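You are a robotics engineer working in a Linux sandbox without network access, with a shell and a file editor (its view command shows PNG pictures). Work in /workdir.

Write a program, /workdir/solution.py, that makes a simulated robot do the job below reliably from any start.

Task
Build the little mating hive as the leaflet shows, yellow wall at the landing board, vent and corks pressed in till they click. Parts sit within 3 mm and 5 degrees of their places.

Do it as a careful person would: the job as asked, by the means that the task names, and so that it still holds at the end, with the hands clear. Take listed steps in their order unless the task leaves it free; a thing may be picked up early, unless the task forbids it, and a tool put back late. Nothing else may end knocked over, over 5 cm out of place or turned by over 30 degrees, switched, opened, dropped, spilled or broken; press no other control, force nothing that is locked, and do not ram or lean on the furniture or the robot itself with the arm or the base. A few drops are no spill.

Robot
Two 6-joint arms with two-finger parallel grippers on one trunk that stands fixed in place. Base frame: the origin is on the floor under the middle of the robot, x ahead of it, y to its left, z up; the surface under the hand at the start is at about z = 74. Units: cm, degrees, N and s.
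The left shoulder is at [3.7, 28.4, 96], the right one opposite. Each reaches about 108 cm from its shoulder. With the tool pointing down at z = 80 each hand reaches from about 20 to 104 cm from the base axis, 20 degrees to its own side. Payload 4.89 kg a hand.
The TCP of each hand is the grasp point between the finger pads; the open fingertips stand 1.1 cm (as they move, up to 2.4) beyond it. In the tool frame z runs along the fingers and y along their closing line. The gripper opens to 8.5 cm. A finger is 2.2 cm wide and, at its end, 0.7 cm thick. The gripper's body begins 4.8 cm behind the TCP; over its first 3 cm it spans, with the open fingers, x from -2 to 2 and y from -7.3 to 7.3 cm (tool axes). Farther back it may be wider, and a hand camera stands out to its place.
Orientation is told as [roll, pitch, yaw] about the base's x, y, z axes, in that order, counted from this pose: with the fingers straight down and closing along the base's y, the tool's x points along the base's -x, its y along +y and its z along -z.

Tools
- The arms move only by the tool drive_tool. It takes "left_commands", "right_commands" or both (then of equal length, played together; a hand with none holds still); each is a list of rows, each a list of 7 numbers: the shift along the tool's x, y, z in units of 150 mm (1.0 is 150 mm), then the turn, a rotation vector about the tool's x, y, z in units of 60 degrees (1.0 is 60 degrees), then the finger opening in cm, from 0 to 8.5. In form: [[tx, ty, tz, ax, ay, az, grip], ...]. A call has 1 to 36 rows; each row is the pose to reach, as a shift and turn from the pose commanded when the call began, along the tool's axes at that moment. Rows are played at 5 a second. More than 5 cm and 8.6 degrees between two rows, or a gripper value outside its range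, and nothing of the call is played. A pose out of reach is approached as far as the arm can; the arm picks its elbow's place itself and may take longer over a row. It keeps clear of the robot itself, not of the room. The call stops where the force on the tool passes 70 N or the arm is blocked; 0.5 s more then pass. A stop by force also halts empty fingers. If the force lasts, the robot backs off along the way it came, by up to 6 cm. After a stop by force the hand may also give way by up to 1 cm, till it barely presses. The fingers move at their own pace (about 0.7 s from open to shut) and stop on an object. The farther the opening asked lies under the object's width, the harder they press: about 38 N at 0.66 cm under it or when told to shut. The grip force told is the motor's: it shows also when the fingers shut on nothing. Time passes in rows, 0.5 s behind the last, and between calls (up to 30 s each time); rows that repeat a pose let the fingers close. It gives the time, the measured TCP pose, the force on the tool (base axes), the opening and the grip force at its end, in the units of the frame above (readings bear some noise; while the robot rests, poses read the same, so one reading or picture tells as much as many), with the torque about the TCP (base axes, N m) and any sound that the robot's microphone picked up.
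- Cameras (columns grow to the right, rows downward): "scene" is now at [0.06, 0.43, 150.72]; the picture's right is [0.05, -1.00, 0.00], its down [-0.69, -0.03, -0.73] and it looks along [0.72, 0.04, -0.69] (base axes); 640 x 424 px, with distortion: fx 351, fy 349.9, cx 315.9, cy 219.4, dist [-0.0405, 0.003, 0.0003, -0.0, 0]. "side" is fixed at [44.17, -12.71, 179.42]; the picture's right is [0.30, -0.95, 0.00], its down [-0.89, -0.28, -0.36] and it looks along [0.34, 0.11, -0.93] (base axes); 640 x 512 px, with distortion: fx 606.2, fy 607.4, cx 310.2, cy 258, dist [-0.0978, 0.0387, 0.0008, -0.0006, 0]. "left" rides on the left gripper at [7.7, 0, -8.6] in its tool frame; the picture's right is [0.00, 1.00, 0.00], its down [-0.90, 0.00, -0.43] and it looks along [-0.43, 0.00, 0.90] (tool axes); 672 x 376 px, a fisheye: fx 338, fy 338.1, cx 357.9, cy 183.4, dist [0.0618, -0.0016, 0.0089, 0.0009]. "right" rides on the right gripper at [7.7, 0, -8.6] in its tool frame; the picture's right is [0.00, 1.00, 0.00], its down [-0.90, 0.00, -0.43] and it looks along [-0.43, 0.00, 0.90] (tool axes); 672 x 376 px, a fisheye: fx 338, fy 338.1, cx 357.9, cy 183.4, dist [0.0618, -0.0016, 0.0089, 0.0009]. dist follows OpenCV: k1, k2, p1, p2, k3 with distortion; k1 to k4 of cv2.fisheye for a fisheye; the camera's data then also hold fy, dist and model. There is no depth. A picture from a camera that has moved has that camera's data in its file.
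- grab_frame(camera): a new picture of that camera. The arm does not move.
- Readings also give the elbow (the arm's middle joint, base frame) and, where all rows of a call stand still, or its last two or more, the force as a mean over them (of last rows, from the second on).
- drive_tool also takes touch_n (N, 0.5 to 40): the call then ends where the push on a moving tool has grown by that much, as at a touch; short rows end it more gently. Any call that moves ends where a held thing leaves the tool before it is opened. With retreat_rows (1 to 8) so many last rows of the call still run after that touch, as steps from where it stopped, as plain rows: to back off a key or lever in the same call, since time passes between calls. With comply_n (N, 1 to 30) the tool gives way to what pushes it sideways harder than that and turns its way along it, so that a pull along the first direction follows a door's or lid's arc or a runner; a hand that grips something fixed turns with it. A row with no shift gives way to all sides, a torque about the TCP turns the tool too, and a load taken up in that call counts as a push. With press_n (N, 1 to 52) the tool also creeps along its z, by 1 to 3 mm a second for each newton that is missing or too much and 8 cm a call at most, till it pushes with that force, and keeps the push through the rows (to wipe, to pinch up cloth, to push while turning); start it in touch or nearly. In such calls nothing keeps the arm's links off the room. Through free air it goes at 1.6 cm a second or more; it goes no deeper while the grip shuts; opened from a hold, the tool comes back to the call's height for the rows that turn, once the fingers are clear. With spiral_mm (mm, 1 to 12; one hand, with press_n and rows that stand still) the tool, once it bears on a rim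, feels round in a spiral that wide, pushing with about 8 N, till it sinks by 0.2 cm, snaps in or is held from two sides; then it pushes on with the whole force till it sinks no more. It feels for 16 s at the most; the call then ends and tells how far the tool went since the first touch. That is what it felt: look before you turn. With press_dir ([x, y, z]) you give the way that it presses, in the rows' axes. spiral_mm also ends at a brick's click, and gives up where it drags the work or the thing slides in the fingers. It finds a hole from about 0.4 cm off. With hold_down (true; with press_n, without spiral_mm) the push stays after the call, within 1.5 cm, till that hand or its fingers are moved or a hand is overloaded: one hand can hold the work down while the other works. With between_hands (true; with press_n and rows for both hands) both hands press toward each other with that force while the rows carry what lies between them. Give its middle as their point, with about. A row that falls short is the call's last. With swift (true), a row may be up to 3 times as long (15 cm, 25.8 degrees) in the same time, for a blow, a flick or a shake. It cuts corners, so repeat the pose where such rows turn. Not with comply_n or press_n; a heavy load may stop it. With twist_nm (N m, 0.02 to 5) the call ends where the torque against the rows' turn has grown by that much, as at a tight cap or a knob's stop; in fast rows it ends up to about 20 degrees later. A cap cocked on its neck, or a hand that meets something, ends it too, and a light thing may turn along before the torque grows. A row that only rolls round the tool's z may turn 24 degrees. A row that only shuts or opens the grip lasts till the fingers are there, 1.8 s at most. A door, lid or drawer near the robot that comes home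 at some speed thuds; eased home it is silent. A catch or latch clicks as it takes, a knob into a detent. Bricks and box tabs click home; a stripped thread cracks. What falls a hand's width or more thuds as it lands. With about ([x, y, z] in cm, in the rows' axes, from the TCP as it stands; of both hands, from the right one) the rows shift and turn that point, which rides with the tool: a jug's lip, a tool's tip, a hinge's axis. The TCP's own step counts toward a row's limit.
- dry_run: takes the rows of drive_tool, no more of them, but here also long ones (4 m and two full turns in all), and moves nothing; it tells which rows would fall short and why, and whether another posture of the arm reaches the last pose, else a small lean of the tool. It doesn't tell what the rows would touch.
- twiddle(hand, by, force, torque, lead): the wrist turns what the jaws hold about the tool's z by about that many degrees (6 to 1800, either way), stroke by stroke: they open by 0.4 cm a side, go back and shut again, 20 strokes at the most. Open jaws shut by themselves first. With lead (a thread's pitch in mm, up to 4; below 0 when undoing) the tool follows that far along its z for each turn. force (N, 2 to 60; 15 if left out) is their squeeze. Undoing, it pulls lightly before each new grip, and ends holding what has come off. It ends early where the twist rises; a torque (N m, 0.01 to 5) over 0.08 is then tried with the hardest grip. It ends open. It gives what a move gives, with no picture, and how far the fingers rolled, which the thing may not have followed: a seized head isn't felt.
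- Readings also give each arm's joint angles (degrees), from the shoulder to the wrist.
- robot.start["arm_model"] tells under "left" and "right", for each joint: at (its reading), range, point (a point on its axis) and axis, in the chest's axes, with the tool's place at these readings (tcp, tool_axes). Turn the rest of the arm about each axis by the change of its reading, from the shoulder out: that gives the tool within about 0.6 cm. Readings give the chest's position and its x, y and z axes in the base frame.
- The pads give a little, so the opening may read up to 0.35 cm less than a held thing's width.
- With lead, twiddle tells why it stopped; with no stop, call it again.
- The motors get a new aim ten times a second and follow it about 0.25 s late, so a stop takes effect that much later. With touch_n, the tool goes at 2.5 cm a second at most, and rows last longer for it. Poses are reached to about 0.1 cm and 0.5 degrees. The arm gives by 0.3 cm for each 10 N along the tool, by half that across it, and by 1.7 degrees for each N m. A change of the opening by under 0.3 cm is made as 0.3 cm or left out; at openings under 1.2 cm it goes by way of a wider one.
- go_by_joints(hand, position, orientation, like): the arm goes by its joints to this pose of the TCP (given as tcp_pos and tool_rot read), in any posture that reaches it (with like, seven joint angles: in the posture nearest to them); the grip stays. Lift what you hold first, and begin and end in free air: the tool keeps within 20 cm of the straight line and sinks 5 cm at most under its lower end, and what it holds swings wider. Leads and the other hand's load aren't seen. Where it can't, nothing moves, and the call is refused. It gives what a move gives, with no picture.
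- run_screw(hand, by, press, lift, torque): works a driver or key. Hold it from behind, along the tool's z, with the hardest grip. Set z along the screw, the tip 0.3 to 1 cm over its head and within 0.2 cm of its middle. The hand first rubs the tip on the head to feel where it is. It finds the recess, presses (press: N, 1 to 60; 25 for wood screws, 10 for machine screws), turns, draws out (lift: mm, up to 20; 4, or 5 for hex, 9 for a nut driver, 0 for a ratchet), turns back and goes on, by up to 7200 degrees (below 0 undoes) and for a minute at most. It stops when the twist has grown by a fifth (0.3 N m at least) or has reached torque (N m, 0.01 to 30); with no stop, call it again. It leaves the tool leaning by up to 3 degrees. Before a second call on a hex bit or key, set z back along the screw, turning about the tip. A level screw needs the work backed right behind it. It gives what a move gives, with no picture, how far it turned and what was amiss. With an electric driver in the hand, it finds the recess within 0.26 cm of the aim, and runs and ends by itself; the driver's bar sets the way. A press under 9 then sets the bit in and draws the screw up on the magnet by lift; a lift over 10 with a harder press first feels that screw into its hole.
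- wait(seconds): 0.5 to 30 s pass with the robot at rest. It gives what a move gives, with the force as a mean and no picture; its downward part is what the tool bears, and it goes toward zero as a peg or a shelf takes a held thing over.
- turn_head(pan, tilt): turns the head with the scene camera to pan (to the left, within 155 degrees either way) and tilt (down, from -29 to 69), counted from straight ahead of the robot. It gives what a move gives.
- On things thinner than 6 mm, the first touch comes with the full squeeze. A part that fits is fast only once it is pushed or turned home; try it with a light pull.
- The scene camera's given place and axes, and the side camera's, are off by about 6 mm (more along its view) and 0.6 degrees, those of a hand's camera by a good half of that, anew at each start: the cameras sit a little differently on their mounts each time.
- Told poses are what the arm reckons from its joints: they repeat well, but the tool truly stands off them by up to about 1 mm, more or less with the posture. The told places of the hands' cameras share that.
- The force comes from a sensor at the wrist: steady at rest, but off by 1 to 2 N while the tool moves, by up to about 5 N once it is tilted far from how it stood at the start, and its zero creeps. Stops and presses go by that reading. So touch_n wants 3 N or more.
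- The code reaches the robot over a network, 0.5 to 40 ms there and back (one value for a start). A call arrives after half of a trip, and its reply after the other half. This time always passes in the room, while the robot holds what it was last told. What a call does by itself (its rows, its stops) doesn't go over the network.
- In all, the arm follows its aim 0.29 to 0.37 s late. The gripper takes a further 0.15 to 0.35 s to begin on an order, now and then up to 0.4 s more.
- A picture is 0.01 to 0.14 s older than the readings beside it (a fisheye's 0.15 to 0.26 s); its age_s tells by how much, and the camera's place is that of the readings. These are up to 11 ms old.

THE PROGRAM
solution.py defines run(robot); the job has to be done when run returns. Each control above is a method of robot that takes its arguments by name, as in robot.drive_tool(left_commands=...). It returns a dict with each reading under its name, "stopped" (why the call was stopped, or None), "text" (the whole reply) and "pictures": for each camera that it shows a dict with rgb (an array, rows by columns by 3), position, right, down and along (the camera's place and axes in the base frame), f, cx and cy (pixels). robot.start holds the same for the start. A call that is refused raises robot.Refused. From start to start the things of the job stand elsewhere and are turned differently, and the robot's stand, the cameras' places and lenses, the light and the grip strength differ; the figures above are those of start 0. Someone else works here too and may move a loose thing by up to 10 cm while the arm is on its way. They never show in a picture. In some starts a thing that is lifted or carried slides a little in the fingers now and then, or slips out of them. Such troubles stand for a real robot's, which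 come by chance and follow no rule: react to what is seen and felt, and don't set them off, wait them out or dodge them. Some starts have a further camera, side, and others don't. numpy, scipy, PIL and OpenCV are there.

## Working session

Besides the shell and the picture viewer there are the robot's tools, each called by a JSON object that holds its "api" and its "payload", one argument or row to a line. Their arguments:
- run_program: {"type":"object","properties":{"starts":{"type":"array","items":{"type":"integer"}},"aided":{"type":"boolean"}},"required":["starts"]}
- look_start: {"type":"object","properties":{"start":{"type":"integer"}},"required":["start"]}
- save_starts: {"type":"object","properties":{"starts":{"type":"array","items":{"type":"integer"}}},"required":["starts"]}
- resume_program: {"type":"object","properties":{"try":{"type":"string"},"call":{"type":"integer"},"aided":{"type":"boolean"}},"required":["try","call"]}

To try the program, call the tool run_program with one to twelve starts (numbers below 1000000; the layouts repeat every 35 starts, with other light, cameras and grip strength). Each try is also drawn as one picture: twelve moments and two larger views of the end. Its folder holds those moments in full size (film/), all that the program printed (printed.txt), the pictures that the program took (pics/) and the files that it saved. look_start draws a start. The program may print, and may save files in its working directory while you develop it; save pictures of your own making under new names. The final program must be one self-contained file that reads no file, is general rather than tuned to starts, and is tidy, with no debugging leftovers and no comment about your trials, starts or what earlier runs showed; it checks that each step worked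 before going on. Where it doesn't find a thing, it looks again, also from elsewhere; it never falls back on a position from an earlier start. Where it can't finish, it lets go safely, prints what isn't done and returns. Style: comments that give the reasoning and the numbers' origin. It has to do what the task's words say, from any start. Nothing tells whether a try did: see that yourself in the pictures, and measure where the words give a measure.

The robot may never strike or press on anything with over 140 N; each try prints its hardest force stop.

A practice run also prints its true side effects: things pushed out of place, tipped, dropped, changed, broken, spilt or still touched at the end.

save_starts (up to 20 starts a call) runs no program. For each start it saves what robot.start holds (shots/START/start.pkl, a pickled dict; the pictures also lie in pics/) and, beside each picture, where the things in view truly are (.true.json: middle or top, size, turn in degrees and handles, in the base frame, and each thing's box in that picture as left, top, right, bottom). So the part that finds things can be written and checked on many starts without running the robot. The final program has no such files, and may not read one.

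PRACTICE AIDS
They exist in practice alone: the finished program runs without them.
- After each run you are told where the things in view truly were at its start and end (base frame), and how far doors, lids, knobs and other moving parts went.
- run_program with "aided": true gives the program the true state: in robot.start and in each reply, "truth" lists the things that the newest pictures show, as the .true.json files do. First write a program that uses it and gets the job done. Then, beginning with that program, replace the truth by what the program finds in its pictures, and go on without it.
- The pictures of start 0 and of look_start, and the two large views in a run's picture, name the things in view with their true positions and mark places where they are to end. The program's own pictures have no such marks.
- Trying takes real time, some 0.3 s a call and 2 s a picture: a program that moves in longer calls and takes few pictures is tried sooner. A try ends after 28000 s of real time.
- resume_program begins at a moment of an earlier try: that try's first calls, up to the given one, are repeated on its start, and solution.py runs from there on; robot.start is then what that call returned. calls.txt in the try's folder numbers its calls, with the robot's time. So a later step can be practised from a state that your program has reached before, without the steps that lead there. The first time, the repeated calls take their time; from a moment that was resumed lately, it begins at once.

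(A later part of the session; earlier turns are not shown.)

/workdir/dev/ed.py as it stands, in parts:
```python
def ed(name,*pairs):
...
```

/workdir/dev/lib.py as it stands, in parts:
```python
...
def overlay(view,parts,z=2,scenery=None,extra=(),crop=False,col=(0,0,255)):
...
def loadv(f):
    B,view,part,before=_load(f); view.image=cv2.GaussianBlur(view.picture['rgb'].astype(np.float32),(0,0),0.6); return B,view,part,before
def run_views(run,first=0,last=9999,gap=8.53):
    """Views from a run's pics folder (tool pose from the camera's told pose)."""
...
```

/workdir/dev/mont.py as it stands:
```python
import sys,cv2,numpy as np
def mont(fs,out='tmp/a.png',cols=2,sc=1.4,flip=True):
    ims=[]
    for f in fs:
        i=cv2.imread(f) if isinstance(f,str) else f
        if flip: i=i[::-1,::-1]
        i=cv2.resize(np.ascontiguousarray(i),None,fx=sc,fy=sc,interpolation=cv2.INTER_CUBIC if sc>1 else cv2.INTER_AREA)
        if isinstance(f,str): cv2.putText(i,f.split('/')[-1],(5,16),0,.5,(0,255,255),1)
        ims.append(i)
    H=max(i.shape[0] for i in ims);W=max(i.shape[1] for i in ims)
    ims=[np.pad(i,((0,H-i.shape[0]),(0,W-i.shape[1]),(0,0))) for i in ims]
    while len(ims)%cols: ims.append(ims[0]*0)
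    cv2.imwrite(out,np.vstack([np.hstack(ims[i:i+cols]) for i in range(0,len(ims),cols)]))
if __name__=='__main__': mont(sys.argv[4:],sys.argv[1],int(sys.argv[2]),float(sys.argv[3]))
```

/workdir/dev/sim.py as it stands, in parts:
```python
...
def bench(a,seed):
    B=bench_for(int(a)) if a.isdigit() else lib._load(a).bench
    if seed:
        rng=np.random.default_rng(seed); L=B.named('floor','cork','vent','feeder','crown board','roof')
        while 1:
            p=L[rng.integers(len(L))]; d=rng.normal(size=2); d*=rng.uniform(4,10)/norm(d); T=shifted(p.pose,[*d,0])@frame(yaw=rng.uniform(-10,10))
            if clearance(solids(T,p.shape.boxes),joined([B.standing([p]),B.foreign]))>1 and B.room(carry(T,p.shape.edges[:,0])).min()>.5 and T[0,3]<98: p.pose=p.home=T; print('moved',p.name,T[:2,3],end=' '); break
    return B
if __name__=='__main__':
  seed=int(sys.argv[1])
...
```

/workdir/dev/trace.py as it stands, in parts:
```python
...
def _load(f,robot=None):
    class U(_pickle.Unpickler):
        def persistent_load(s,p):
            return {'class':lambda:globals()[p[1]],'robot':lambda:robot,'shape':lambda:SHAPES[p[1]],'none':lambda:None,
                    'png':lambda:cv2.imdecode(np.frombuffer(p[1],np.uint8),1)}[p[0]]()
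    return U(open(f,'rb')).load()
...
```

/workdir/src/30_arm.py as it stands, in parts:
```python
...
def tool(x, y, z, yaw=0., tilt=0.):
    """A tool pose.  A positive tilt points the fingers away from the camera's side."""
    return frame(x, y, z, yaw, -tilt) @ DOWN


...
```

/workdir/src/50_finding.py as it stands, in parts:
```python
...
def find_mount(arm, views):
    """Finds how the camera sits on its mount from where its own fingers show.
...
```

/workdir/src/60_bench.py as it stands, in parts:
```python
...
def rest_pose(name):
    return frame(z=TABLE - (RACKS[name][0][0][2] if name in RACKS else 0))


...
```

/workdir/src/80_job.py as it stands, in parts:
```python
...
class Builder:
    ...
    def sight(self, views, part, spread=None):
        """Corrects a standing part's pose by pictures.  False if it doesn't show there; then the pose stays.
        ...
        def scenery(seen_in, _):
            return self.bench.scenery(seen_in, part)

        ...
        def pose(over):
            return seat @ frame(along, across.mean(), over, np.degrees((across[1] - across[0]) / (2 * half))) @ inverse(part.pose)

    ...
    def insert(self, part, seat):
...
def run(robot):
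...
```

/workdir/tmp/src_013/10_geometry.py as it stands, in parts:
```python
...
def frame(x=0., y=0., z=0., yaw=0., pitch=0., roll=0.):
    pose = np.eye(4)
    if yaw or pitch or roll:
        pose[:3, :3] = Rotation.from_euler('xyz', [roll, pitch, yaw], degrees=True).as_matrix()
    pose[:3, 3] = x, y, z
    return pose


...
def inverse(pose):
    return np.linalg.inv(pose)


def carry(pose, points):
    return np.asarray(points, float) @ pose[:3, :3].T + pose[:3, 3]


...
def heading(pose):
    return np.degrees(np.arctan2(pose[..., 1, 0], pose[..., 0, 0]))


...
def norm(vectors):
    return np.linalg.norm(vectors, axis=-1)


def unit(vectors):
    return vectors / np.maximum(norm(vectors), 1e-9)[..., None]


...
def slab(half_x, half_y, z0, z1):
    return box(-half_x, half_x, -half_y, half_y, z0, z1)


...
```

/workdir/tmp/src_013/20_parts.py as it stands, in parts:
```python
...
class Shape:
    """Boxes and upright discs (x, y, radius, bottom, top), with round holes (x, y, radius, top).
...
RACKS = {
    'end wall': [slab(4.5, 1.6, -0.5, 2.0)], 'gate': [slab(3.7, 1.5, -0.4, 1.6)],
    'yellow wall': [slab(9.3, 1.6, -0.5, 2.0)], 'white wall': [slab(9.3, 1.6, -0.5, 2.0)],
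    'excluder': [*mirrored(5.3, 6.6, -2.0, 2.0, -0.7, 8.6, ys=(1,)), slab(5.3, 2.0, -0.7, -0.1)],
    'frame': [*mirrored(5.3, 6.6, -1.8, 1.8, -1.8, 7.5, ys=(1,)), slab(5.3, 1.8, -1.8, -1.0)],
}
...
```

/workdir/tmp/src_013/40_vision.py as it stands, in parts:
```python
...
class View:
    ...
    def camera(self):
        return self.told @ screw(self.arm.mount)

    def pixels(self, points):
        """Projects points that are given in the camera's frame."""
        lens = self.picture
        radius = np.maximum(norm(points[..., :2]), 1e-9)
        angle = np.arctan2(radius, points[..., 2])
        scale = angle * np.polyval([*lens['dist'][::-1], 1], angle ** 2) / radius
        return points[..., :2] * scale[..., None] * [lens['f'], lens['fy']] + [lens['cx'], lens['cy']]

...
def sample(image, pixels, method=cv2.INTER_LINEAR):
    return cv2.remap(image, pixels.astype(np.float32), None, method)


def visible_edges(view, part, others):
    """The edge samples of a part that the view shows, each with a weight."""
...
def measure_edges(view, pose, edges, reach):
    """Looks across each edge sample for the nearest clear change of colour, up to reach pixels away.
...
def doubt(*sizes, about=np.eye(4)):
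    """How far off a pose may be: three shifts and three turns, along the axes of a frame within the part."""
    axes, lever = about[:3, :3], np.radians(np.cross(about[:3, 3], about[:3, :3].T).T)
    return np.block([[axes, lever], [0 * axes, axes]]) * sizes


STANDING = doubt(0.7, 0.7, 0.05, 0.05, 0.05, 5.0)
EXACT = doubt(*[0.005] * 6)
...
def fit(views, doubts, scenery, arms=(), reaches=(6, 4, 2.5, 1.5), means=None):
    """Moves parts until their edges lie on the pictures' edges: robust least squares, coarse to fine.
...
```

```bash
cd /workdir && awk '$1>=93 && $1<=540' runs/015_start21/log.txt | grep -v bears | cut -c1-200; awk '$1>=93 && $1<=135' runs/015_start21/log.txt | grep bears
```

```text
 93   sight#93 floor  sup 0.62 hits 476 [-0.03 -0.03 -0.11  0.08 -0.08 -0.1 ] TRUE-est [0.08 0.06 0.11] yaw 0.4 tilt 0 (est 0.1) z [74.0, 87.8]
 93   sight#93 end wall  sup 0.67 hits 48 [ 0.15  0.05  0.   -0.03 -0.01  0.06] TRUE-est [-0.13 -0.11 -0.  ] yaw 0.3 tilt 0 (est 0.0) z [75.6, 85.2]
 93    off seat 0.46 end wall TRUE [-0.  -0.1  0. ] yaw 0.0 tilt 0
 93 STEP 2 end wall t=531
 93 PLAN end wall (90.57 -14.99 74.50 y-179.7) right grip [ 2.63 -0.    9.03] tilt -15 drop 0 cost 2.8
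 95   sight#95 end wall  sup 0.66 hits 89 [ 0.44 -0.02  0.06  0.01  0.   -0.11] TRUE-est [-0.47 -0.07 -0.06] yaw -0.2 tilt 0 (est 0.0) z [74.5, 84.1]
102   sight#102 end wall held sup 0.68 hits 70 [0.02 0.04 0.   0.07 0.01 0.03] TRUE-est [-0.58 -0.07  0.02] yaw 0.4 tilt 0 (est 0.2) z [89.4, 99.0]
102    slipped 0.7 [ 0.05  0.04  0.15  0.05  0.04 -0.01] turned 0.73 [-0.03  0.04  0.23  0.04  1.02 -0.03]
102   sight#102 floor  sup 0.64 hits 489 [-0.11  0.07 -0.03  0.01  0.01  0.14] TRUE-est [ 0.17 -0.02  0.03] yaw 0.2 tilt 0 (est 0.0) z [74.0, 87.8]
125   sight#125 end wall held sup 0.66 hits 68 [ 0.02 -0.02  0.   -0.06  0.02 -0.  ] TRUE-est [-0.62 -0.03 -0.02] yaw 0.4 tilt 1 (est 0.1) z [89.4, 99.1]
125    slipped 0.7 [ 0.04 -0.02  0.2  -0.08  0.05 -0.03] turned 0.71 [-0.07 -0.02  0.2  -0.08  1.5  -0.03]
125   sight#125 floor  sup 0.66 hits 489 [ 0.03 -0.02 -0.07  0.01  0.03 -0.12] TRUE-est [0.14 0.   0.07] yaw 0.4 tilt 0 (est 0.0) z [74.0, 87.8]
149   sight#149 end wall held sup 0.66 hits 68 [0.02 0.05 0.   0.11 0.02 0.07] TRUE-est [-0.69 -0.08  0.13] yaw 0.4 tilt 1 (est 0.2) z [89.3, 99.2]
149    slipped 0.67 [ 0.06  0.05  0.35  0.08 -0.03  0.02] turned 0.73 [-0.21  0.05  0.28  0.1   3.1   0.01]
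149   sight#149 floor  sup 0.62 hits 474 [-0.05  0.02 -0.03 -0.    0.02 -0.06] TRUE-est [ 0.19 -0.01  0.03] yaw 0.4 tilt 0 (est 0.0) z [74.0, 87.8]
171    TROUBLE the end wall does not go in
173   sight#173 end wall held sup 0.63 hits 65 [-0.1  -0.05  0.03 -0.07  0.08  0.01] TRUE-est [-0.56 -0.05  0.1 ] yaw 0.0 tilt 2 (est 0.2) z [78.0, 88.0]
173    slipped 0.71 [-0.17 -0.05  0.3  -0.07  0.23 -0.03] turned 0.76 [-0.75 -0.04  0.48 -0.04  3.89 -0.06]
191   sight#191 end wall  sup 0.66 hits 96 [ 0.02 -0.01  0.06 -0.    0.   -0.2 ] TRUE-est [-0.55 -0.06 -0.06] yaw -0.2 tilt 0 (est 0.0) z [74.5, 84.1]
209   sight#209 roof  sup 0.70 hits 1145 [ 0.03  0.    0.07 -0.18 -0.05  0.05] TRUE-est [ 0.01 -0.22 -0.07] yaw -0.1 tilt 0 (est 0.2) z [74.0, 79.8]
209   sight#209 floor  sup 0.65 hits 3136 [ 0.12  0.15 -0.04  0.07 -0.09 -0.05] TRUE-est [ 0.08 -0.16  0.04] yaw 0.5 tilt 0 (est 0.1) z [74.0, 87.8]
209   sight#209 crown board  sup 0.72 hits 1539 [ 0.    0.01  0.02 -0.06  0.1   0.  ] TRUE-est [ 0.03 -0.18 -0.02] yaw 0.1 tilt 0 (est 0.1) z [74.0, 76.2]
209   sight#209 feeder  sup 0.68 hits 421 [-0.01  0.01  0.05  0.05 -0.02 -0.04] TRUE-est [ 0.13  0.01 -0.05] yaw -0.2 tilt 0 (est 0.1) z [74.0, 83.4]
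209   sight#209 cork  sup 0.74 hits 107 [ 0.06 -0.05 -0.01  0.    0.    0.  ] TRUE-est [ 0.84 10.94  0.01] yaw 1.2 tilt 0 (est 0.0) z [74.0, 76.0]
209   sight#209 cork  sup 0.64 hits 151 [-0.01 -0.03 -0.05  0.    0.    0.  ] TRUE-est [-0.04  0.14  0.05] yaw 1.0 tilt 0 (est 0.0) z [74.0, 76.0]
209 PLAN end wall (90.15 -14.96 74.50 y-179.8) right grip [ 2.63 -0.    9.03] tilt -15 drop 0 cost 2.7
211   sight#211 end wall  sup 0.65 hits 92 [-0.03  0.02  0.05  0.    0.   -0.17] TRUE-est [-0.52 -0.08 -0.05] yaw 0.0 tilt 0 (est 0.0) z [74.5, 84.1]
217   sight#217 end wall held sup 0.72 hits 74 [-0.02  0.05  0.01  0.03  0.04  0.  ] TRUE-est [-0.55 -0.14 -0.11] yaw 0.2 tilt 0 (est 0.3) z [89.3, 98.9]
217    slipped 0.75 [-0.03  0.05  0.06  0.03  0.1  -0.02] turned 0.77 [-0.16  0.05  0.05  0.02  1.28 -0.02]
217   sight#217 floor  sup 0.69 hits 544 [-0.08 -0.15 -0.08  0.05  0.07 -0.08] TRUE-est [ 0.15 -0.01  0.08] yaw 0.6 tilt 0 (est 0.1) z [74.0, 87.8]
238   sight#238 end wall held sup 0.65 hits 67 [ 0.05 -0.01 -0.01 -0.   -0.03  0.01] TRUE-est [-0.67 -0.05 -0.06] yaw -0.3 tilt 0 (est 0.3) z [89.3, 98.9]
238    slipped 0.69 [ 0.12 -0.01  0.1  -0.02 -0.01  0.02] turned 0.69 [ 0.09 -0.01  0.1  -0.03  1.11  0.04]
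238   sight#238 floor  sup 0.68 hits 516 [ 0.03 -0.01 -0.09  0.02  0.04  0.06] TRUE-est [ 0.12 -0.    0.09] yaw 0.5 tilt 0 (est 0.0) z [74.0, 87.8]
260   sight#260 end wall held sup 0.69 hits 71 [-0.03 -0.01  0.01 -0.01  0.06 -0.01] TRUE-est [-0.62 -0.12 -0.07] yaw -0.2 tilt 1 (est 0.2) z [89.3, 99.1]
260    slipped 0.72 [-0.06 -0.01  0.12 -0.02  0.15 -0.  ] turned 0.77 [-0.25 -0.01  0.09 -0.01  1.89 -0.  ]
260   sight#260 floor  sup 0.68 hits 504 [-0.06  0.02 -0.09  0.01  0.   -0.07] TRUE-est [ 0.18 -0.02  0.09] yaw -0.4 tilt 0 (est 0.0) z [74.0, 87.8]
283    TROUBLE the end wall does not go in
285   sight#285 end wall held sup 0.69 hits 69 [-0.06 -0.    0.02 -0.04  0.04  0.05] TRUE-est [-0.47 -0.14 -0.01] yaw -0.2 tilt 1 (est 0.1) z [78.0, 87.8]
285    slipped 0.75 [-0.09  0.    0.27 -0.05  0.07 -0.01] turned 0.76 [-0.56  0.    0.34 -0.02  3.22 -0.  ]
302   sight#302 end wall  sup 0.68 hits 97 [ 0.02 -0.01  0.06  0.    0.   -0.14] TRUE-est [-0.54 -0.13 -0.06] yaw -0.0 tilt 0 (est 0.0) z [74.5, 84.1]
320   sight#320 roof  sup 0.72 hits 1186 [-0.02  0.    0.07 -0.17 -0.02 -0.03] TRUE-est [ 0.03 -0.22 -0.07] yaw -0.1 tilt 0 (est 0.2) z [74.0, 79.8]
320   sight#320 floor  sup 0.65 hits 3126 [ 0.08  0.15 -0.02  0.1  -0.07 -0.1 ] TRUE-est [ 0.11 -0.16  0.02] yaw -0.3 tilt 0 (est 0.1) z [74.0, 87.8]
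320   sight#320 crown board  sup 0.73 hits 1555 [-0.02  0.    0.03 -0.1   0.06  0.  ] TRUE-est [ 0.04 -0.18 -0.03] yaw 0.1 tilt 0 (est 0.1) z [74.0, 76.2]
320   sight#320 feeder  sup 0.69 hits 426 [ 0.   -0.02  0.06  0.04 -0.02  0.05] TRUE-est [ 0.13  0.02 -0.06] yaw -0.2 tilt 0 (est 0.0) z [74.0, 83.4]
320   sight#320 cork  sup 0.74 hits 106 [ 0.01 -0.   -0.01  0.    0.    0.  ] TRUE-est [ 0.83 10.94  0.01] yaw 1.2 tilt 0 (est 0.0) z [74.0, 76.0]
320   sight#320 cork  sup 0.63 hits 149 [ 0.01  0.01 -0.03  0.    0.    0.  ] TRUE-est [-0.05  0.13  0.03] yaw 1.0 tilt 0 (est 0.0) z [74.0, 76.0]
320 PLAN end wall (90.16 -14.93 74.50 y-180.0) right grip [ 2.63 -0.    9.03] tilt -15 drop 0 cost 2.7
322   sight#322 end wall  sup 0.64 hits 92 [0.   0.01 0.05 0.01 0.   0.02] TRUE-est [-0.54 -0.14 -0.05] yaw -0.1 tilt 0 (est 0.0) z [74.5, 84.1]
328   sight#328 end wall held sup 0.63 hits 65 [ 0.05  0.09 -0.02  0.1  -0.09 -0.03] TRUE-est [-0.51 -0.09 -0.24] yaw -0.2 tilt 4 (est 0.0) z [88.8, 99.1]
328    slipped 0.62 [ 0.18  0.09 -0.36  0.08 -0.3  -0.04] turned 0.72 [ 0.75  0.08  0.08  0.04 -6.41 -0.07]
328   sight#328 floor  sup 0.64 hits 504 [-0.12 -0.11 -0.04 -0.    0.04 -0.13] TRUE-est [ 0.22 -0.07  0.04] yaw -0.2 tilt 0 (est 0.0) z [74.0, 87.8]
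341    touched 2.03
357   sight#357 end wall held sup 0.66 hits 70 [ 0.03 -0.03 -0.   -0.05 -0.02  0.02] TRUE-est [-0.66 -0.13 -0.11] yaw -0.1 tilt 0 (est 0.2) z [89.3, 98.9]
357    slipped 0.66 [ 0.19 -0.03 -0.06 -0.03 -0.18  0.04] turned 0.7 [ 0.04 -0.03  0.08 -0.06  0.63  0.05]
357   sight#357 floor  sup 0.68 hits 522 [ 0.09 -0.68 -0.09  0.04  0.03 -0.47] TRUE-est [0.15 0.02 0.09] yaw 0.3 tilt 0 (est 0.1) z [74.0, 87.8]
380   sight#380 end wall held sup 0.65 hits 67 [ 0.01 -0.02  0.   -0.06 -0.   -0.  ] TRUE-est [-0.76 -0.04 -0.05] yaw 0.1 tilt 1 (est 0.5) z [89.3, 99.0]
380    slipped 0.63 [ 0.16 -0.01  0.02 -0.01 -0.14  0.02] turned 0.7 [-0.2  -0.02  0.15 -0.07  1.42 -0.  ]
380   sight#380 floor  sup 0.69 hits 539 [-0.01  0.   -0.07  0.01  0.06  0.02] TRUE-est [0.16 0.02 0.07] yaw 0.3 tilt 0 (est 0.1) z [74.0, 87.8]
401    TROUBLE the end wall does not go in
403   sight#403 end wall held sup 0.66 hits 66 [-0.13 -0.06  0.05 -0.03  0.06 -0.03] TRUE-est [-0.6  -0.09 -0.09] yaw 0.4 tilt 1 (est 0.1) z [78.0, 87.8]
403    slipped 0.74 [-0.21 -0.07  0.29 -0.03  0.19  0.02] turned 0.77 [-0.71 -0.07  0.32  0.    3.08  0.01]
424   sight#424 end wall held sup 0.54 hits 53 [ 0.04  0.06 -0.    0.16 -0.06  0.02] TRUE-est [-0.51 -0.05 -2.27] yaw -0.5 tilt 0 (est 0.2) z [74.7, 84.3]
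424    slipped 0.53 [ 0.16  0.07 -0.72  0.24 -0.15  0.09] turned 0.56 [ 0.23  0.06  1.23  0.19 -0.75  0.03]
427    TROUBLE cannot set the end wall down
433   sight#433 end wall held sup 0.30 hits 30 [-0.03  0.02  0.   -0.01 -0.   -0.08] TRUE-est [-1.89 -0.06 -0.72] yaw 0.2 tilt 22 (est 0.6) z [74.4, 87.1]
433    slipped 0.39 [-0.12  0.02  0.28 -0.01  0.13 -0.09] turned 0.49 [-1.76  0.02 -0.1  -0.03  9.61 -0.11]
437    TROUBLE cannot set the end wall down
439   sight#439 end wall held sup 0.29 hits 29 [-0.02 -0.03  0.01 -0.04  0.03 -0.06] TRUE-est [-0.98 -0.15 -0.27] yaw -0.3 tilt 16 (est 0.2) z [76.5, 88.6]
439    slipped 0.44 [ 0.03 -0.04  0.9  -0.02  0.05  0.05] turned 0.61 [-0.6  -0.04  0.85 -0.02  5.06  0.07]
461   sight#461 end wall held sup 0.43 hits 31 [-0.    0.02 -0.   -0.01 -0.01  0.01] TRUE-est [-0.78 -0.01 -1.24] yaw 0.2 tilt 11 (est 0.3) z [74.8, 86.2]
461    slipped 0.53 [ 0.01  0.03 -0.62 -0.03 -0.05 -0.08] turned 0.51 [ 0.65  0.03 -0.62 -0.01 -5.35 -0.02]
466   sight#466 end wall held sup 0.59 hits 45 [ 0.01 -0.01  0.01  0.    0.02 -0.02] TRUE-est [-0.59 -0.13 -0.78] yaw -0.1 tilt 9 (est 0.3) z [76.7, 87.8]
466    slipped 0.57 [ 0.07 -0.    0.25 -0.01 -0.06 -0.04] turned 0.62 [ 0.27 -0.    0.29 -0.01 -1.57 -0.03]
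469    touched 3.3
482    touched 1.5
498   sight#498 end wall held sup 0.52 hits 39 [ 0.02  0.04 -0.    0.07 -0.03  0.05] TRUE-est [-0.69 -0.01 -0.75] yaw -0.0 tilt 9 (est 0.2) z [75.4, 86.5]
498    slipped 0.54 [ 0.13  0.03 -0.97  0.05  0.14  0.08] turned 0.7 [-1.25  0.02 -0.41 -0.02  8.02  0.02]
503   sight#503 end wall held sup 0.53 hits 41 [-0.   -0.05  0.01 -0.01  0.04  0.03] TRUE-est [-0.58 -0.08 -0.82] yaw -0.1 tilt 9 (est 0.1) z [76.6, 87.7]
503    slipped 0.55 [ 0.06 -0.05  0.4  -0.01 -0.06  0.07] turned 0.62 [ 0.18 -0.05  0.43 -0.01 -0.93  0.05]
514    touched 1.49
531   sight#531 end wall held sup 0.52 hits 38 [ 0.03  0.05 -0.01  0.05 -0.04  0.01] TRUE-est [-0.63 -0.06 -0.79] yaw -0.4 tilt 8 (est 0.1) z [75.4, 86.3]
531    slipped 0.59 [ 0.09  0.04 -0.58  0.05  0.09  0.04] turned 0.54 [ 0.71  0.04 -0.09  0.04 -5.45  0.01]
534 END t=1768
109    bears 12.0 [  1.18   0.39   3.43 -14.09  20.94   5.  ] -1.82 0.0 [0. 0.]
111    bears 11.85 [  1.09  -0.35   5.07 -17.13  28.93   8.  ] -1.51 0.05 [0.1 0. ]
112    bears 11.85 [ 0.27  0.76  5.16  5.84 37.03 -8.  ] -1.51 0.1 [-0.1  0. ]
113    bears 11.85 [-0.67  0.68  4.15  3.82 41.02 -7.  ] -1.67 0.15 [-0.2  0. ]
114    bears 11.85 [ -0.95  -0.31   4.23 -12.15  33.95   9.  ] -1.19 0.2 [0. 0.]
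115    bears 11.85 [ -0.84  -1.5    4.75 -14.15  34.94  12.  ] -1.14 0.25 [0.2 0. ]
116    bears 11.85 [ -0.55  -1.86   5.05 -10.17  39.96  13.  ] -1.37 0.3 [0.3 0. ]
117    bears 11.85 [-1.41 -0.83  4.69 11.82 41.05 -6.  ] -1.2 0.35 [0.1 0. ]
118    bears 11.85 [-2.17  0.05  3.74 25.89 26.11 -9.  ] -0.35 0.4 [-0.1  0. ]
119    bears 11.85 [-2.94  1.13  4.5  13.91 20.06 -2.  ] 0.28 0.45 [-0.3  0. ]
120    bears 11.85 [ -2.27  -1.44   4.67 -10.11  25.96   1.  ] -0.23 0.45 [-0.1  0.2]
121    bears 11.85 [ -1.76  -2.84   4.84 -16.13  28.93   3.  ] -0.54 0.45 [0.1 0.4]
122    bears 11.85 [ -1.87  -2.53   4.82 -11.13  28.95  -1.  ] -0.5 0.45 [0.  0.4]
133    bears 11.85 [ 1.63 -1.37  3.8  15.84 25.1  -1.  ] -2.07 0.0 [0. 0.]
134    bears 11.85 [ 1.25 -1.9   4.72  9.78 34.06  4.  ] -1.9 0.05 [0.1 0. ]
135    bears 11.85 [-0.33  0.14  3.9  13.77 36.09 -8.  ] -1.68 0.1 [-0.1  0. ]
```

```bash
cd /workdir && cat > tmp/o1.py <<'EOF'
import sys; sys.path.insert(0,'dev')
from lib import *
ims=[]
for f in ['015_start21/v095_end_wall','015_start21/v102_end_wall','015_start19/v096_end_wall','015_start16/v088_end_wall']:
    B,view,part,before=loadv('runs/'+f+'.pkl')
    im=overlay(view,[part],z=2,scenery=B.bench.scenery)
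    ims.append(im[:,350:1050])
cv2.imwrite('tmp/o1.png',np.vstack([np.hstack(ims[:2]),np.hstack(ims[2:])]))
EOF
./py tmp/o1.py
```

```text
(no output)
```

View /workdir/tmp/o1.png

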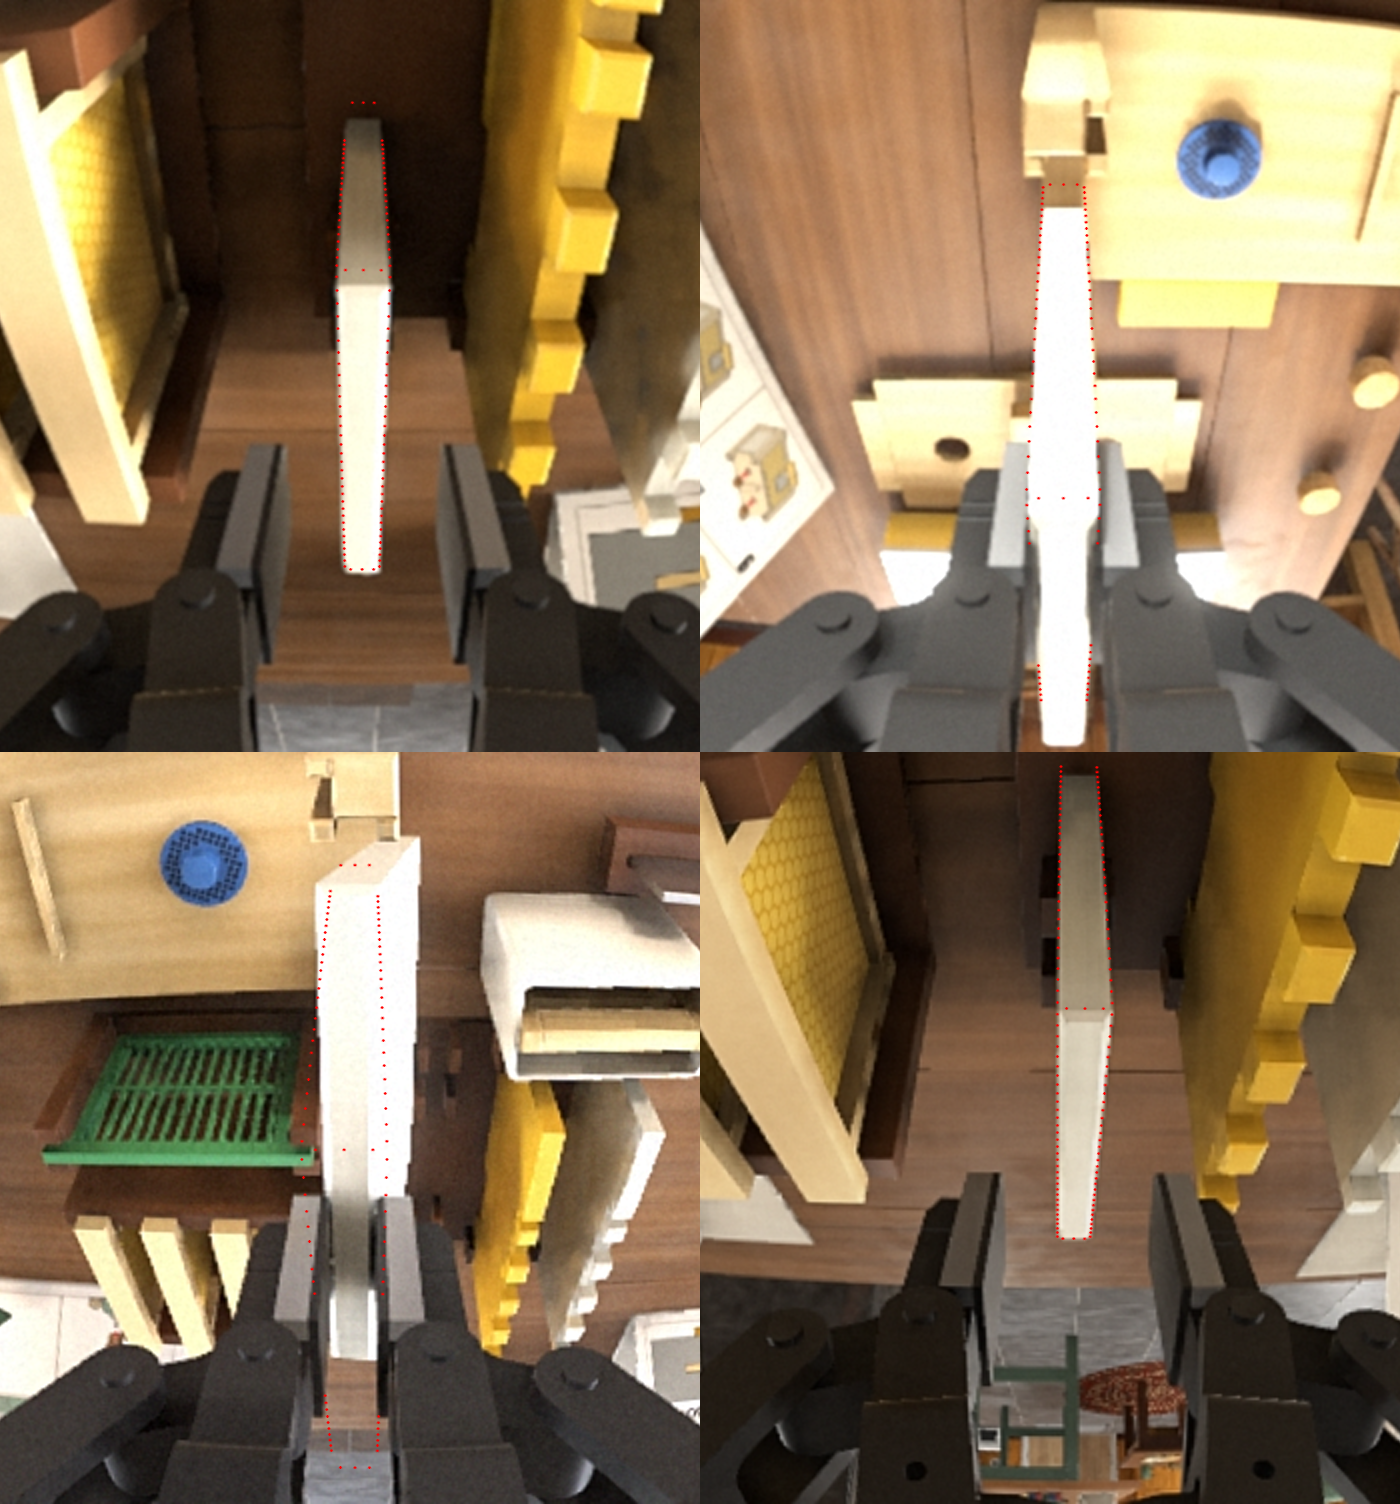

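```bash
cd /workdir && cp -r src tmp/src_015 && ls runs | tr '\n' ' ' && cat > dev/evalsight.py <<'EOF'
"""Re-runs the survey's last joint fit and all standing sights of aided runs with the present code; prints errors vs truth."""
import sys,re,os; sys.path.insert(0,'dev')
from lib import *
import lib
def cases(run):
    for l in open(f'runs/{run}/log.txt'):
        m=re.match(r'\s*\d+\s+sight#(\d+) (.*?) (held)? ?sup ([\d.]+) hits (\d+) \[.*?\] TRUE-est \[(.*?)\] yaw (\S+) tilt (\S+)',l)
        if m: yield int(m[1]),m[2].strip(),bool(m[3]),float(m[4]),np.array(m[6].split(),float),float(m[7]),m[8]
def one(run):
    B0=lib._load(f'runs/{run}/surveyed.pkl'); s=int(run.split('start')[-1])
    V,arms=run_views(run,0,26); V=V[:8]
    for k in arms: arms[k].mount=B0.arms[k].mount.copy(); arms[k].cast=B0.arms[k].cast
    out=[]
    if os.environ.get('MOUNT'):
        fingers=[find_mount(a,[v for v in V if v.arm is a]) for a in arms.values()]
        b=B0.bench
        for _ in range(2):
            fit(V,{**{p:STANDING for p in b.parts},**{p:EXACT for p in fingers}},b.scenery,[p.arm for p in fingers],reaches=(5,3,2,1.5,1.5))
            for p in b.parts: p.pose=frame(*p.pose[:2,3],yaw=heading(p.pose))@rest_pose(p.name)
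    seen=set()
    for n,name,held,sup,err,dyaw,tilt in cases(run):
        f=f'runs/{run}/v{n:03d}_{name.replace(" ","_")}.pkl'
        if held or (n,name) in seen or norm(err)>1.2 or tilt!='0' or not os.path.exists(f): continue
        seen.add((n,name))
        B,view,part,before=loadv(f)
        if part.arm or sup<0.3 or (name not in RACKS and part.hits>1000) or part not in B.bench.parts: continue
        if view.tool[2,3]>122: continue
        for k in arms: B.arms[k].mount=arms[k].mount
        c=np.array([0,-1.5,6.9]) if name=='floor' else (part.shape.low+part.shape.high)/2
        true=carry(part.pose,c+err); tyaw=heading(part.pose)+dyaw
        seated=name!='floor' and norm(before[:2,3]-B.hive.pose[:2,3])<11
        part.pose=before
        B.sight([view],part,doubt(0.4,0.15,0.03,0.3,0.3,1) if seated else None)
        e=carry(inverse(part.pose),true)-c
        out.append((run,n,name+('*' if seated else ''),view.arm.side,part.support,e,err,sup))
    return out
if __name__=='__main__':
    from multiprocessing import Pool
    runs=sys.argv[2:] or sorted(os.path.basename(os.path.dirname(f)) for f in glob.glob('runs/015_*/surveyed.pkl'))
    R=sum(Pool(2).map(one,runs,1),[]); pickle.dump(R,open(f'tmp/es_{sys.argv[1]}.pkl','wb'))
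    for name in sorted({r[2] for r in R}):
        E=np.array([r[5][:2] for r in R if r[2]==name]); O=np.array([r[6][:2] for r in R if r[2]==name]); S=np.array([r[4] for r in R if r[2]==name])
        print('%-13s n%3d new rms %s max %s | old rms %s max %s | sup min %.2f med %.2f'%(name,len(E),np.sqrt((E**2).mean(0)),abs(E).max(0),np.sqrt((O**2).mean(0)),abs(O).max(0),S.min(),np.median(S)))
EOF
cat py; time ./py dev/evalsight.py base
```

```text
003_start7 004_start0 005_start1 006_start1 007_start1 008_start1 009_start0 009_start1 009_start10 009_start11 009_start2 009_start3 009_start4 009_start5 009_start6 009_start7 009_start8 009_start9 010_start3 011_start3 011_start33 012_start3 012_start33 013_start0 013_start1 013_start10 013_start11 013_start2 013_start3 013_start4 013_start5 013_start6 013_start7 013_start8 013_start9 014_start8 015_start12 015_start13 015_start14 015_start15 015_start16 015_start17 015_start18 015_start19 015_start20 015_start21 015_start22 015_start23 #!/bin/bash
cd /workdir; PYTHONPATH=/workdir/dev:$PYTHONPATH PYTHONDONTWRITEBYTECODE=1 OMP_NUM_THREADS=1 OPENBLAS_NUM_THREADS=1 exec python3 "$@"
cork          n 18 new rms [0.04 0.09] max [0.08 0.19] | old rms [0.05 0.07] max [0.09 0.14] | sup min 0.40 med 0.61
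crown board   n 10 new rms [0.12 0.14] max [0.18 0.27] | old rms [0.12 0.14] max [0.18 0.27] | sup min 0.78 med 0.83
crown board*  n  9 new rms [0.05 0.11] max [0.08 0.24] | old rms [0.05 0.11] max [0.08 0.24] | sup min 0.68 med 0.75
end wall      n 38 new rms [0.27 0.06] max [0.55 0.14] | old rms [0.27 0.06] max [0.55 0.14] | sup min 0.46 med 0.66
end wall*     n 22 new rms [0.15 0.07] max [0.25 0.13] | old rms [0.15 0.07] max [0.25 0.13] | sup min 0.55 med 0.67
excluder      n  7 new rms [0.14 0.07] max [0.24 0.12] | old rms [0.14 0.07] max [0.24 0.12] | sup min 0.57 med 0.67
excluder*     n 11 new rms [0.08 0.06] max [0.16 0.11] | old rms [0.08 0.07] max [0.16 0.11] | sup min 0.51 med 0.61
feeder        n 29 new rms [0.11 0.08] max [0.23 0.25] | old rms [0.09 0.07] max [0.19 0.13] | sup min 0.48 med 0.57
feeder*       n  9 new rms [0.14 0.05] max [0.34 0.08] | old rms [0.15 0.05] max [0.35 0.08] | sup min 0.52 med 0.54
floor         n341 new rms [0.09 0.11] max [0.3  0.32] | old rms [0.09 0.1 ] max [0.3  0.31] | sup min 0.42 med 0.64
frame         n 36 new rms [0.04 0.04] max [0.11 0.1 ] | old rms [0.04 0.04] max [0.11 0.1 ] | sup min 0.59 med 0.70
frame*        n 36 new rms [0.09 0.06] max [0.29 0.13] | old rms [0.09 0.06] max [0.28 0.13] | sup min 0.50 med 0.64
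gate          n  9 new rms [0.04 0.09] max [0.07 0.22] | old rms [0.04 0.09] max [0.07 0.22] | sup min 0.44 med 0.56
gate*         n  9 new rms [0.06 0.11] max [0.15 0.25] | old rms [0.06 0.11] max [0.15 0.25] | sup min 0.59 med 0.66
roof          n 10 new rms [0.15 0.08] max [0.22 0.18] | old rms [0.15 0.07] max [0.22 0.14] | sup min 0.67 med 0.73
roof*         n  9 new rms [0.17 0.06] max [0.36 0.1 ] | old rms [0.17 0.06] max [0.36 0.1 ] | sup min 0.57 med 0.68
vent          n 19 new rms [0.09 0.07] max [0.16 0.13] | old rms [0.09 0.07] max [0.16 0.13] | sup min 0.46 med 0.55
white wall    n 13 new rms [0.09 0.1 ] max [0.21 0.22] | old rms [0.09 0.1 ] max [0.21 0.22] | sup min 0.53 med 0.62
white wall*   n 10 new rms [0.08 0.09] max [0.15 0.16] | old rms [0.08 0.09] max [0.15 0.16] | sup min 0.53 med 0.59
yellow wall   n 10 new rms [0.11 0.08] max [0.33 0.18] | old rms [0.11 0.08] max [0.33 0.18] | sup min 0.56 med 0.65
yellow wall*  n  9 new rms [0.1  0.12] max [0.18 0.25] | old rms [0.1  0.12] max [0.2  0.24] | sup min 0.54 med 0.57
real	1m23.709s
user	2m29.668s
sys	0m8.592s
```

```bash
cd /workdir && cat dev/ed.py; cat > tmp/bias.py <<'EOF'
# edge offsets at TRUE poses, split by polarity: is there a bias toward the dark side?
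import sys,re,os; sys.path.insert(0,'dev')
from lib import *
from evalsight import cases
for run in ['015_start%d'%s for s in range(12,24)]:
    rows={'left':[],'right':[]}
    for n,name,held,sup,err,dyaw,tilt in cases(run):
        f=f'runs/{run}/v{n:03d}_{name.replace(" ","_")}.pkl'
        if name!='floor' or held or sup<.5 or not os.path.exists(f): continue
        B,view,part,before=loadv(f)
        if part.arm or view.tool[2,3]>122: continue
        e,w=visible_edges(view,part,B.bench.scenery(view,part))
        if len(e)<20: continue
        off,con,place,slope=measure_edges(view,part.pose,e,2)
        px=view.pixels(place); rel=inverse(view.camera())@part.pose
        t=unit(view.pixels(place+.01*e[:,1]@rel[:3,:3].T)-px); nrm=t[:,::-1]*[1,-1]
        a,b=(sample(view.image,(px+(off[:,None]+k)*nrm)[None])[0].mean(1) for k in(-2,2))
        ok=(con>15)&(abs(a-b)>30)
        rows[view.arm.side].append(np.c_[off*np.sign(a-b),np.maximum(a,b),abs(a-b),norm(place)][ok])
    o=[]
    for k,r in rows.items():
        if r:
            r=np.vstack(r); o.append('%s all %.2f (n%d) sat %.2f unsat %.2f strong %.2f'%(k,np.median(r[:,0]),len(r),np.median(r[r[:,1]>240,0]) if (r[:,1]>240).sum()>20 else np.nan,np.median(r[r[:,1]<220,0]),np.median(r[r[:,2]>100,0])))
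    print(run,' | '.join(o))
EOF
./py tmp/bias.py 2>&1 | grep -v Warn
```

```text
def ed(name,*pairs):
    import glob
    p=glob.glob('/workdir/src/%s*.py'%name)[0] if name[0].isdigit() else '/workdir/'+name; s=open(p).read()
    for a,b in zip(pairs[::2],pairs[1::2]):
        if isinstance(a,tuple):
            i=s.index(a[0]); j=s.index(a[1],i) if a[1] else len(s); s=s[:i]+b+s[j:]
        else:
            assert s.count(a)==1,(s.count(a),a); s=s.replace(a,b)
    open(p,'w').write(s)
015_start12 left all 0.17 (n820) sat nan unsat 0.17 strong 0.26 | right all 0.27 (n10156) sat nan unsat 0.27 strong 0.32
015_start13 left all 0.20 (n4479) sat nan unsat 0.20 strong 0.17 | right all 0.23 (n3023) sat nan unsat 0.23 strong 0.28
015_start14 left all 0.26 (n4062) sat 0.35 unsat 0.25 strong 0.24 | right all 0.23 (n15956) sat 0.41 unsat 0.23 strong 0.25
015_start15 left all 0.26 (n2528) sat nan unsat 0.26 strong 0.24 | right all 0.24 (n16819) sat 1.46 unsat 0.24 strong 0.29
015_start16 left all 0.16 (n7403) sat 0.04 unsat 0.16 strong 0.15 | right all 0.20 (n13442) sat 0.18 unsat 0.20 strong 0.31
015_start17 left all 0.22 (n2432) sat nan unsat 0.22 strong 0.23 | right all 0.28 (n15897) sat 1.26 unsat 0.27 strong 0.35
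015_start18 left all 0.27 (n1976) sat 0.08 unsat 0.27 strong 0.23 | right all 0.26 (n9857) sat 0.12 unsat 0.24 strong 0.40
015_start19 left all 0.34 (n2311) sat nan unsat 0.34 strong 0.45 | right all 0.23 (n3203) sat 0.25 unsat 0.19 strong 0.18
015_start20 left all 0.29 (n5595) sat 0.48 unsat 0.27 strong 0.28 | right all 0.24 (n18662) sat -0.00 unsat 0.26 strong 0.33
015_start21 left all 0.35 (n2706) sat 0.47 unsat 0.33 strong 0.39 | right all 0.33 (n8394) sat 0.12 unsat 0.34 strong 0.34
015_start22 left all 0.25 (n7355) sat 0.52 unsat 0.21 strong 0.27 | right all 0.21 (n14172) sat nan unsat 0.21 strong 0.27
015_start23 left all 0.22 (n7122) sat 0.49 unsat 0.19 strong 0.25 | right all 0.29 (n8172) sat 1.08 unsat 0.29 strong 0.32
```

```bash
cd /workdir && cat > tmp/e1.py <<'EOF'
import sys; sys.path.insert(0,'dev')
from ed import ed
ed('20', "rounded=False, spacing=0.3):", "rounded=False, spacing=0.3, least=1):",
 "2 * max(1, int(length / spacing)) + 1)", "2 * max(least, int(length / spacing)) + 1)",
 "'end wall': Shape([slab(5.05, 0.5, 0, 9.6)]),", "'end wall': Shape([slab(5.05, 0.5, 0, 9.6)], least=int(__import__('os').environ.get('LEAST',1))),")
ed('40', "edges[:, 0] - 0.015 * (", "edges[:, 0] - float(__import__('os').environ.get('INSET',0.015)) * (",
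 """    return offset, peaks[best], place, slope""",
 """    # A camera's blur spreads light into the dark, so a clear edge shows a little toward its dark side.
    first, last = (profile.mean(2)[best[0], np.clip(best[1] + 2 + k, 0, len(steps) - 1)] for k in (-4, 4))
    return offset - float(__import__('os').environ.get('BLOOM',0)) * np.clip(3 * (first - last) / (first + last + 1), -1, 1), peaks[best], place, slope""")
EOF
./py tmp/e1.py; sed -i 's/        if held or (n,name) in seen/        if os.environ.get("ONLY") and name not in os.environ["ONLY"].split(","): continue\n        if held or (n,name) in seen/' dev/evalsight.py
for cfg in "1 0.015 0" "10 0.015 0" "1 0.015 0.3" "10 0.015 0.3" "10 0 0.3" "10 0.015 0.45"; do set -- $cfg; echo == $cfg; LEAST=$1 INSET=$2 BLOOM=$3 ONLY="end wall,excluder" ./py dev/evalsight.py t | cut -c1-130; done
```

```text
== 1 0.015 0
end wall      n 38 new rms [0.27 0.06] max [0.55 0.14] | old rms [0.27 0.06] max [0.55 0.14] | sup min 0.46 med 0.66
end wall*     n 22 new rms [0.15 0.07] max [0.25 0.13] | old rms [0.15 0.07] max [0.25 0.13] | sup min 0.55 med 0.67
excluder      n  7 new rms [0.14 0.07] max [0.24 0.12] | old rms [0.14 0.07] max [0.24 0.12] | sup min 0.57 med 0.67
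excluder*     n 11 new rms [0.08 0.06] max [0.16 0.11] | old rms [0.08 0.07] max [0.16 0.11] | sup min 0.51 med 0.61
== 10 0.015 0
end wall      n 38 new rms [0.13 0.06] max [0.37 0.14] | old rms [0.27 0.06] max [0.55 0.14] | sup min 0.49 med 0.64
end wall*     n 22 new rms [0.15 0.07] max [0.25 0.13] | old rms [0.15 0.07] max [0.25 0.13] | sup min 0.59 med 0.67
excluder      n  7 new rms [0.14 0.07] max [0.24 0.12] | old rms [0.14 0.07] max [0.24 0.12] | sup min 0.57 med 0.67
excluder*     n 11 new rms [0.08 0.06] max [0.16 0.11] | old rms [0.08 0.07] max [0.16 0.11] | sup min 0.51 med 0.61
== 1 0.015 0.3
end wall      n 38 new rms [0.14 0.06] max [0.28 0.13] | old rms [0.27 0.06] max [0.55 0.14] | sup min 0.63 med 0.78
end wall*     n 22 new rms [0.16 0.07] max [0.25 0.13] | old rms [0.15 0.07] max [0.25 0.13] | sup min 0.68 med 0.75
excluder      n  7 new rms [0.14 0.07] max [0.22 0.12] | old rms [0.14 0.07] max [0.24 0.12] | sup min 0.66 med 0.82
excluder*     n 11 new rms [0.08 0.06] max [0.16 0.11] | old rms [0.08 0.07] max [0.16 0.11] | sup min 0.59 med 0.72
== 10 0.015 0.3
end wall      n 38 new rms [0.08 0.06] max [0.16 0.13] | old rms [0.27 0.06] max [0.55 0.14] | sup min 0.59 med 0.74
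end wall*     n 22 new rms [0.16 0.07] max [0.25 0.13] | old rms [0.15 0.07] max [0.25 0.13] | sup min 0.65 med 0.75
excluder      n  7 new rms [0.14 0.07] max [0.22 0.12] | old rms [0.14 0.07] max [0.24 0.12] | sup min 0.66 med 0.82
excluder*     n 11 new rms [0.08 0.06] max [0.16 0.11] | old rms [0.08 0.07] max [0.16 0.11] | sup min 0.59 med 0.72
== 10 0 0.3
end wall      n 38 new rms [0.07 0.06] max [0.21 0.13] | old rms [0.27 0.06] max [0.55 0.14] | sup min 0.71 med 0.79
end wall*     n 22 new rms [0.17 0.07] max [0.27 0.12] | old rms [0.15 0.07] max [0.25 0.13] | sup min 0.64 med 0.77
excluder      n  7 new rms [0.14 0.07] max [0.21 0.13] | old rms [0.14 0.07] max [0.24 0.12] | sup min 0.76 med 0.85
excluder*     n 11 new rms [0.09 0.06] max [0.17 0.11] | old rms [0.08 0.07] max [0.16 0.11] | sup min 0.66 med 0.80
== 10 0.015 0.45
end wall      n 38 new rms [0.08 0.06] max [0.18 0.13] | old rms [0.27 0.06] max [0.55 0.14] | sup min 0.65 med 0.77
end wall*     n 22 new rms [0.16 0.07] max [0.26 0.13] | old rms [0.15 0.07] max [0.25 0.13] | sup min 0.66 med 0.78
excluder      n  7 new rms [0.13 0.07] max [0.21 0.12] | old rms [0.14 0.07] max [0.24 0.12] | sup min 0.72 med 0.84
excluder*     n 11 new rms [0.08 0.06] max [0.15 0.11] | old rms [0.08 0.07] max [0.16 0.11] | sup min 0.62 med 0.77
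```

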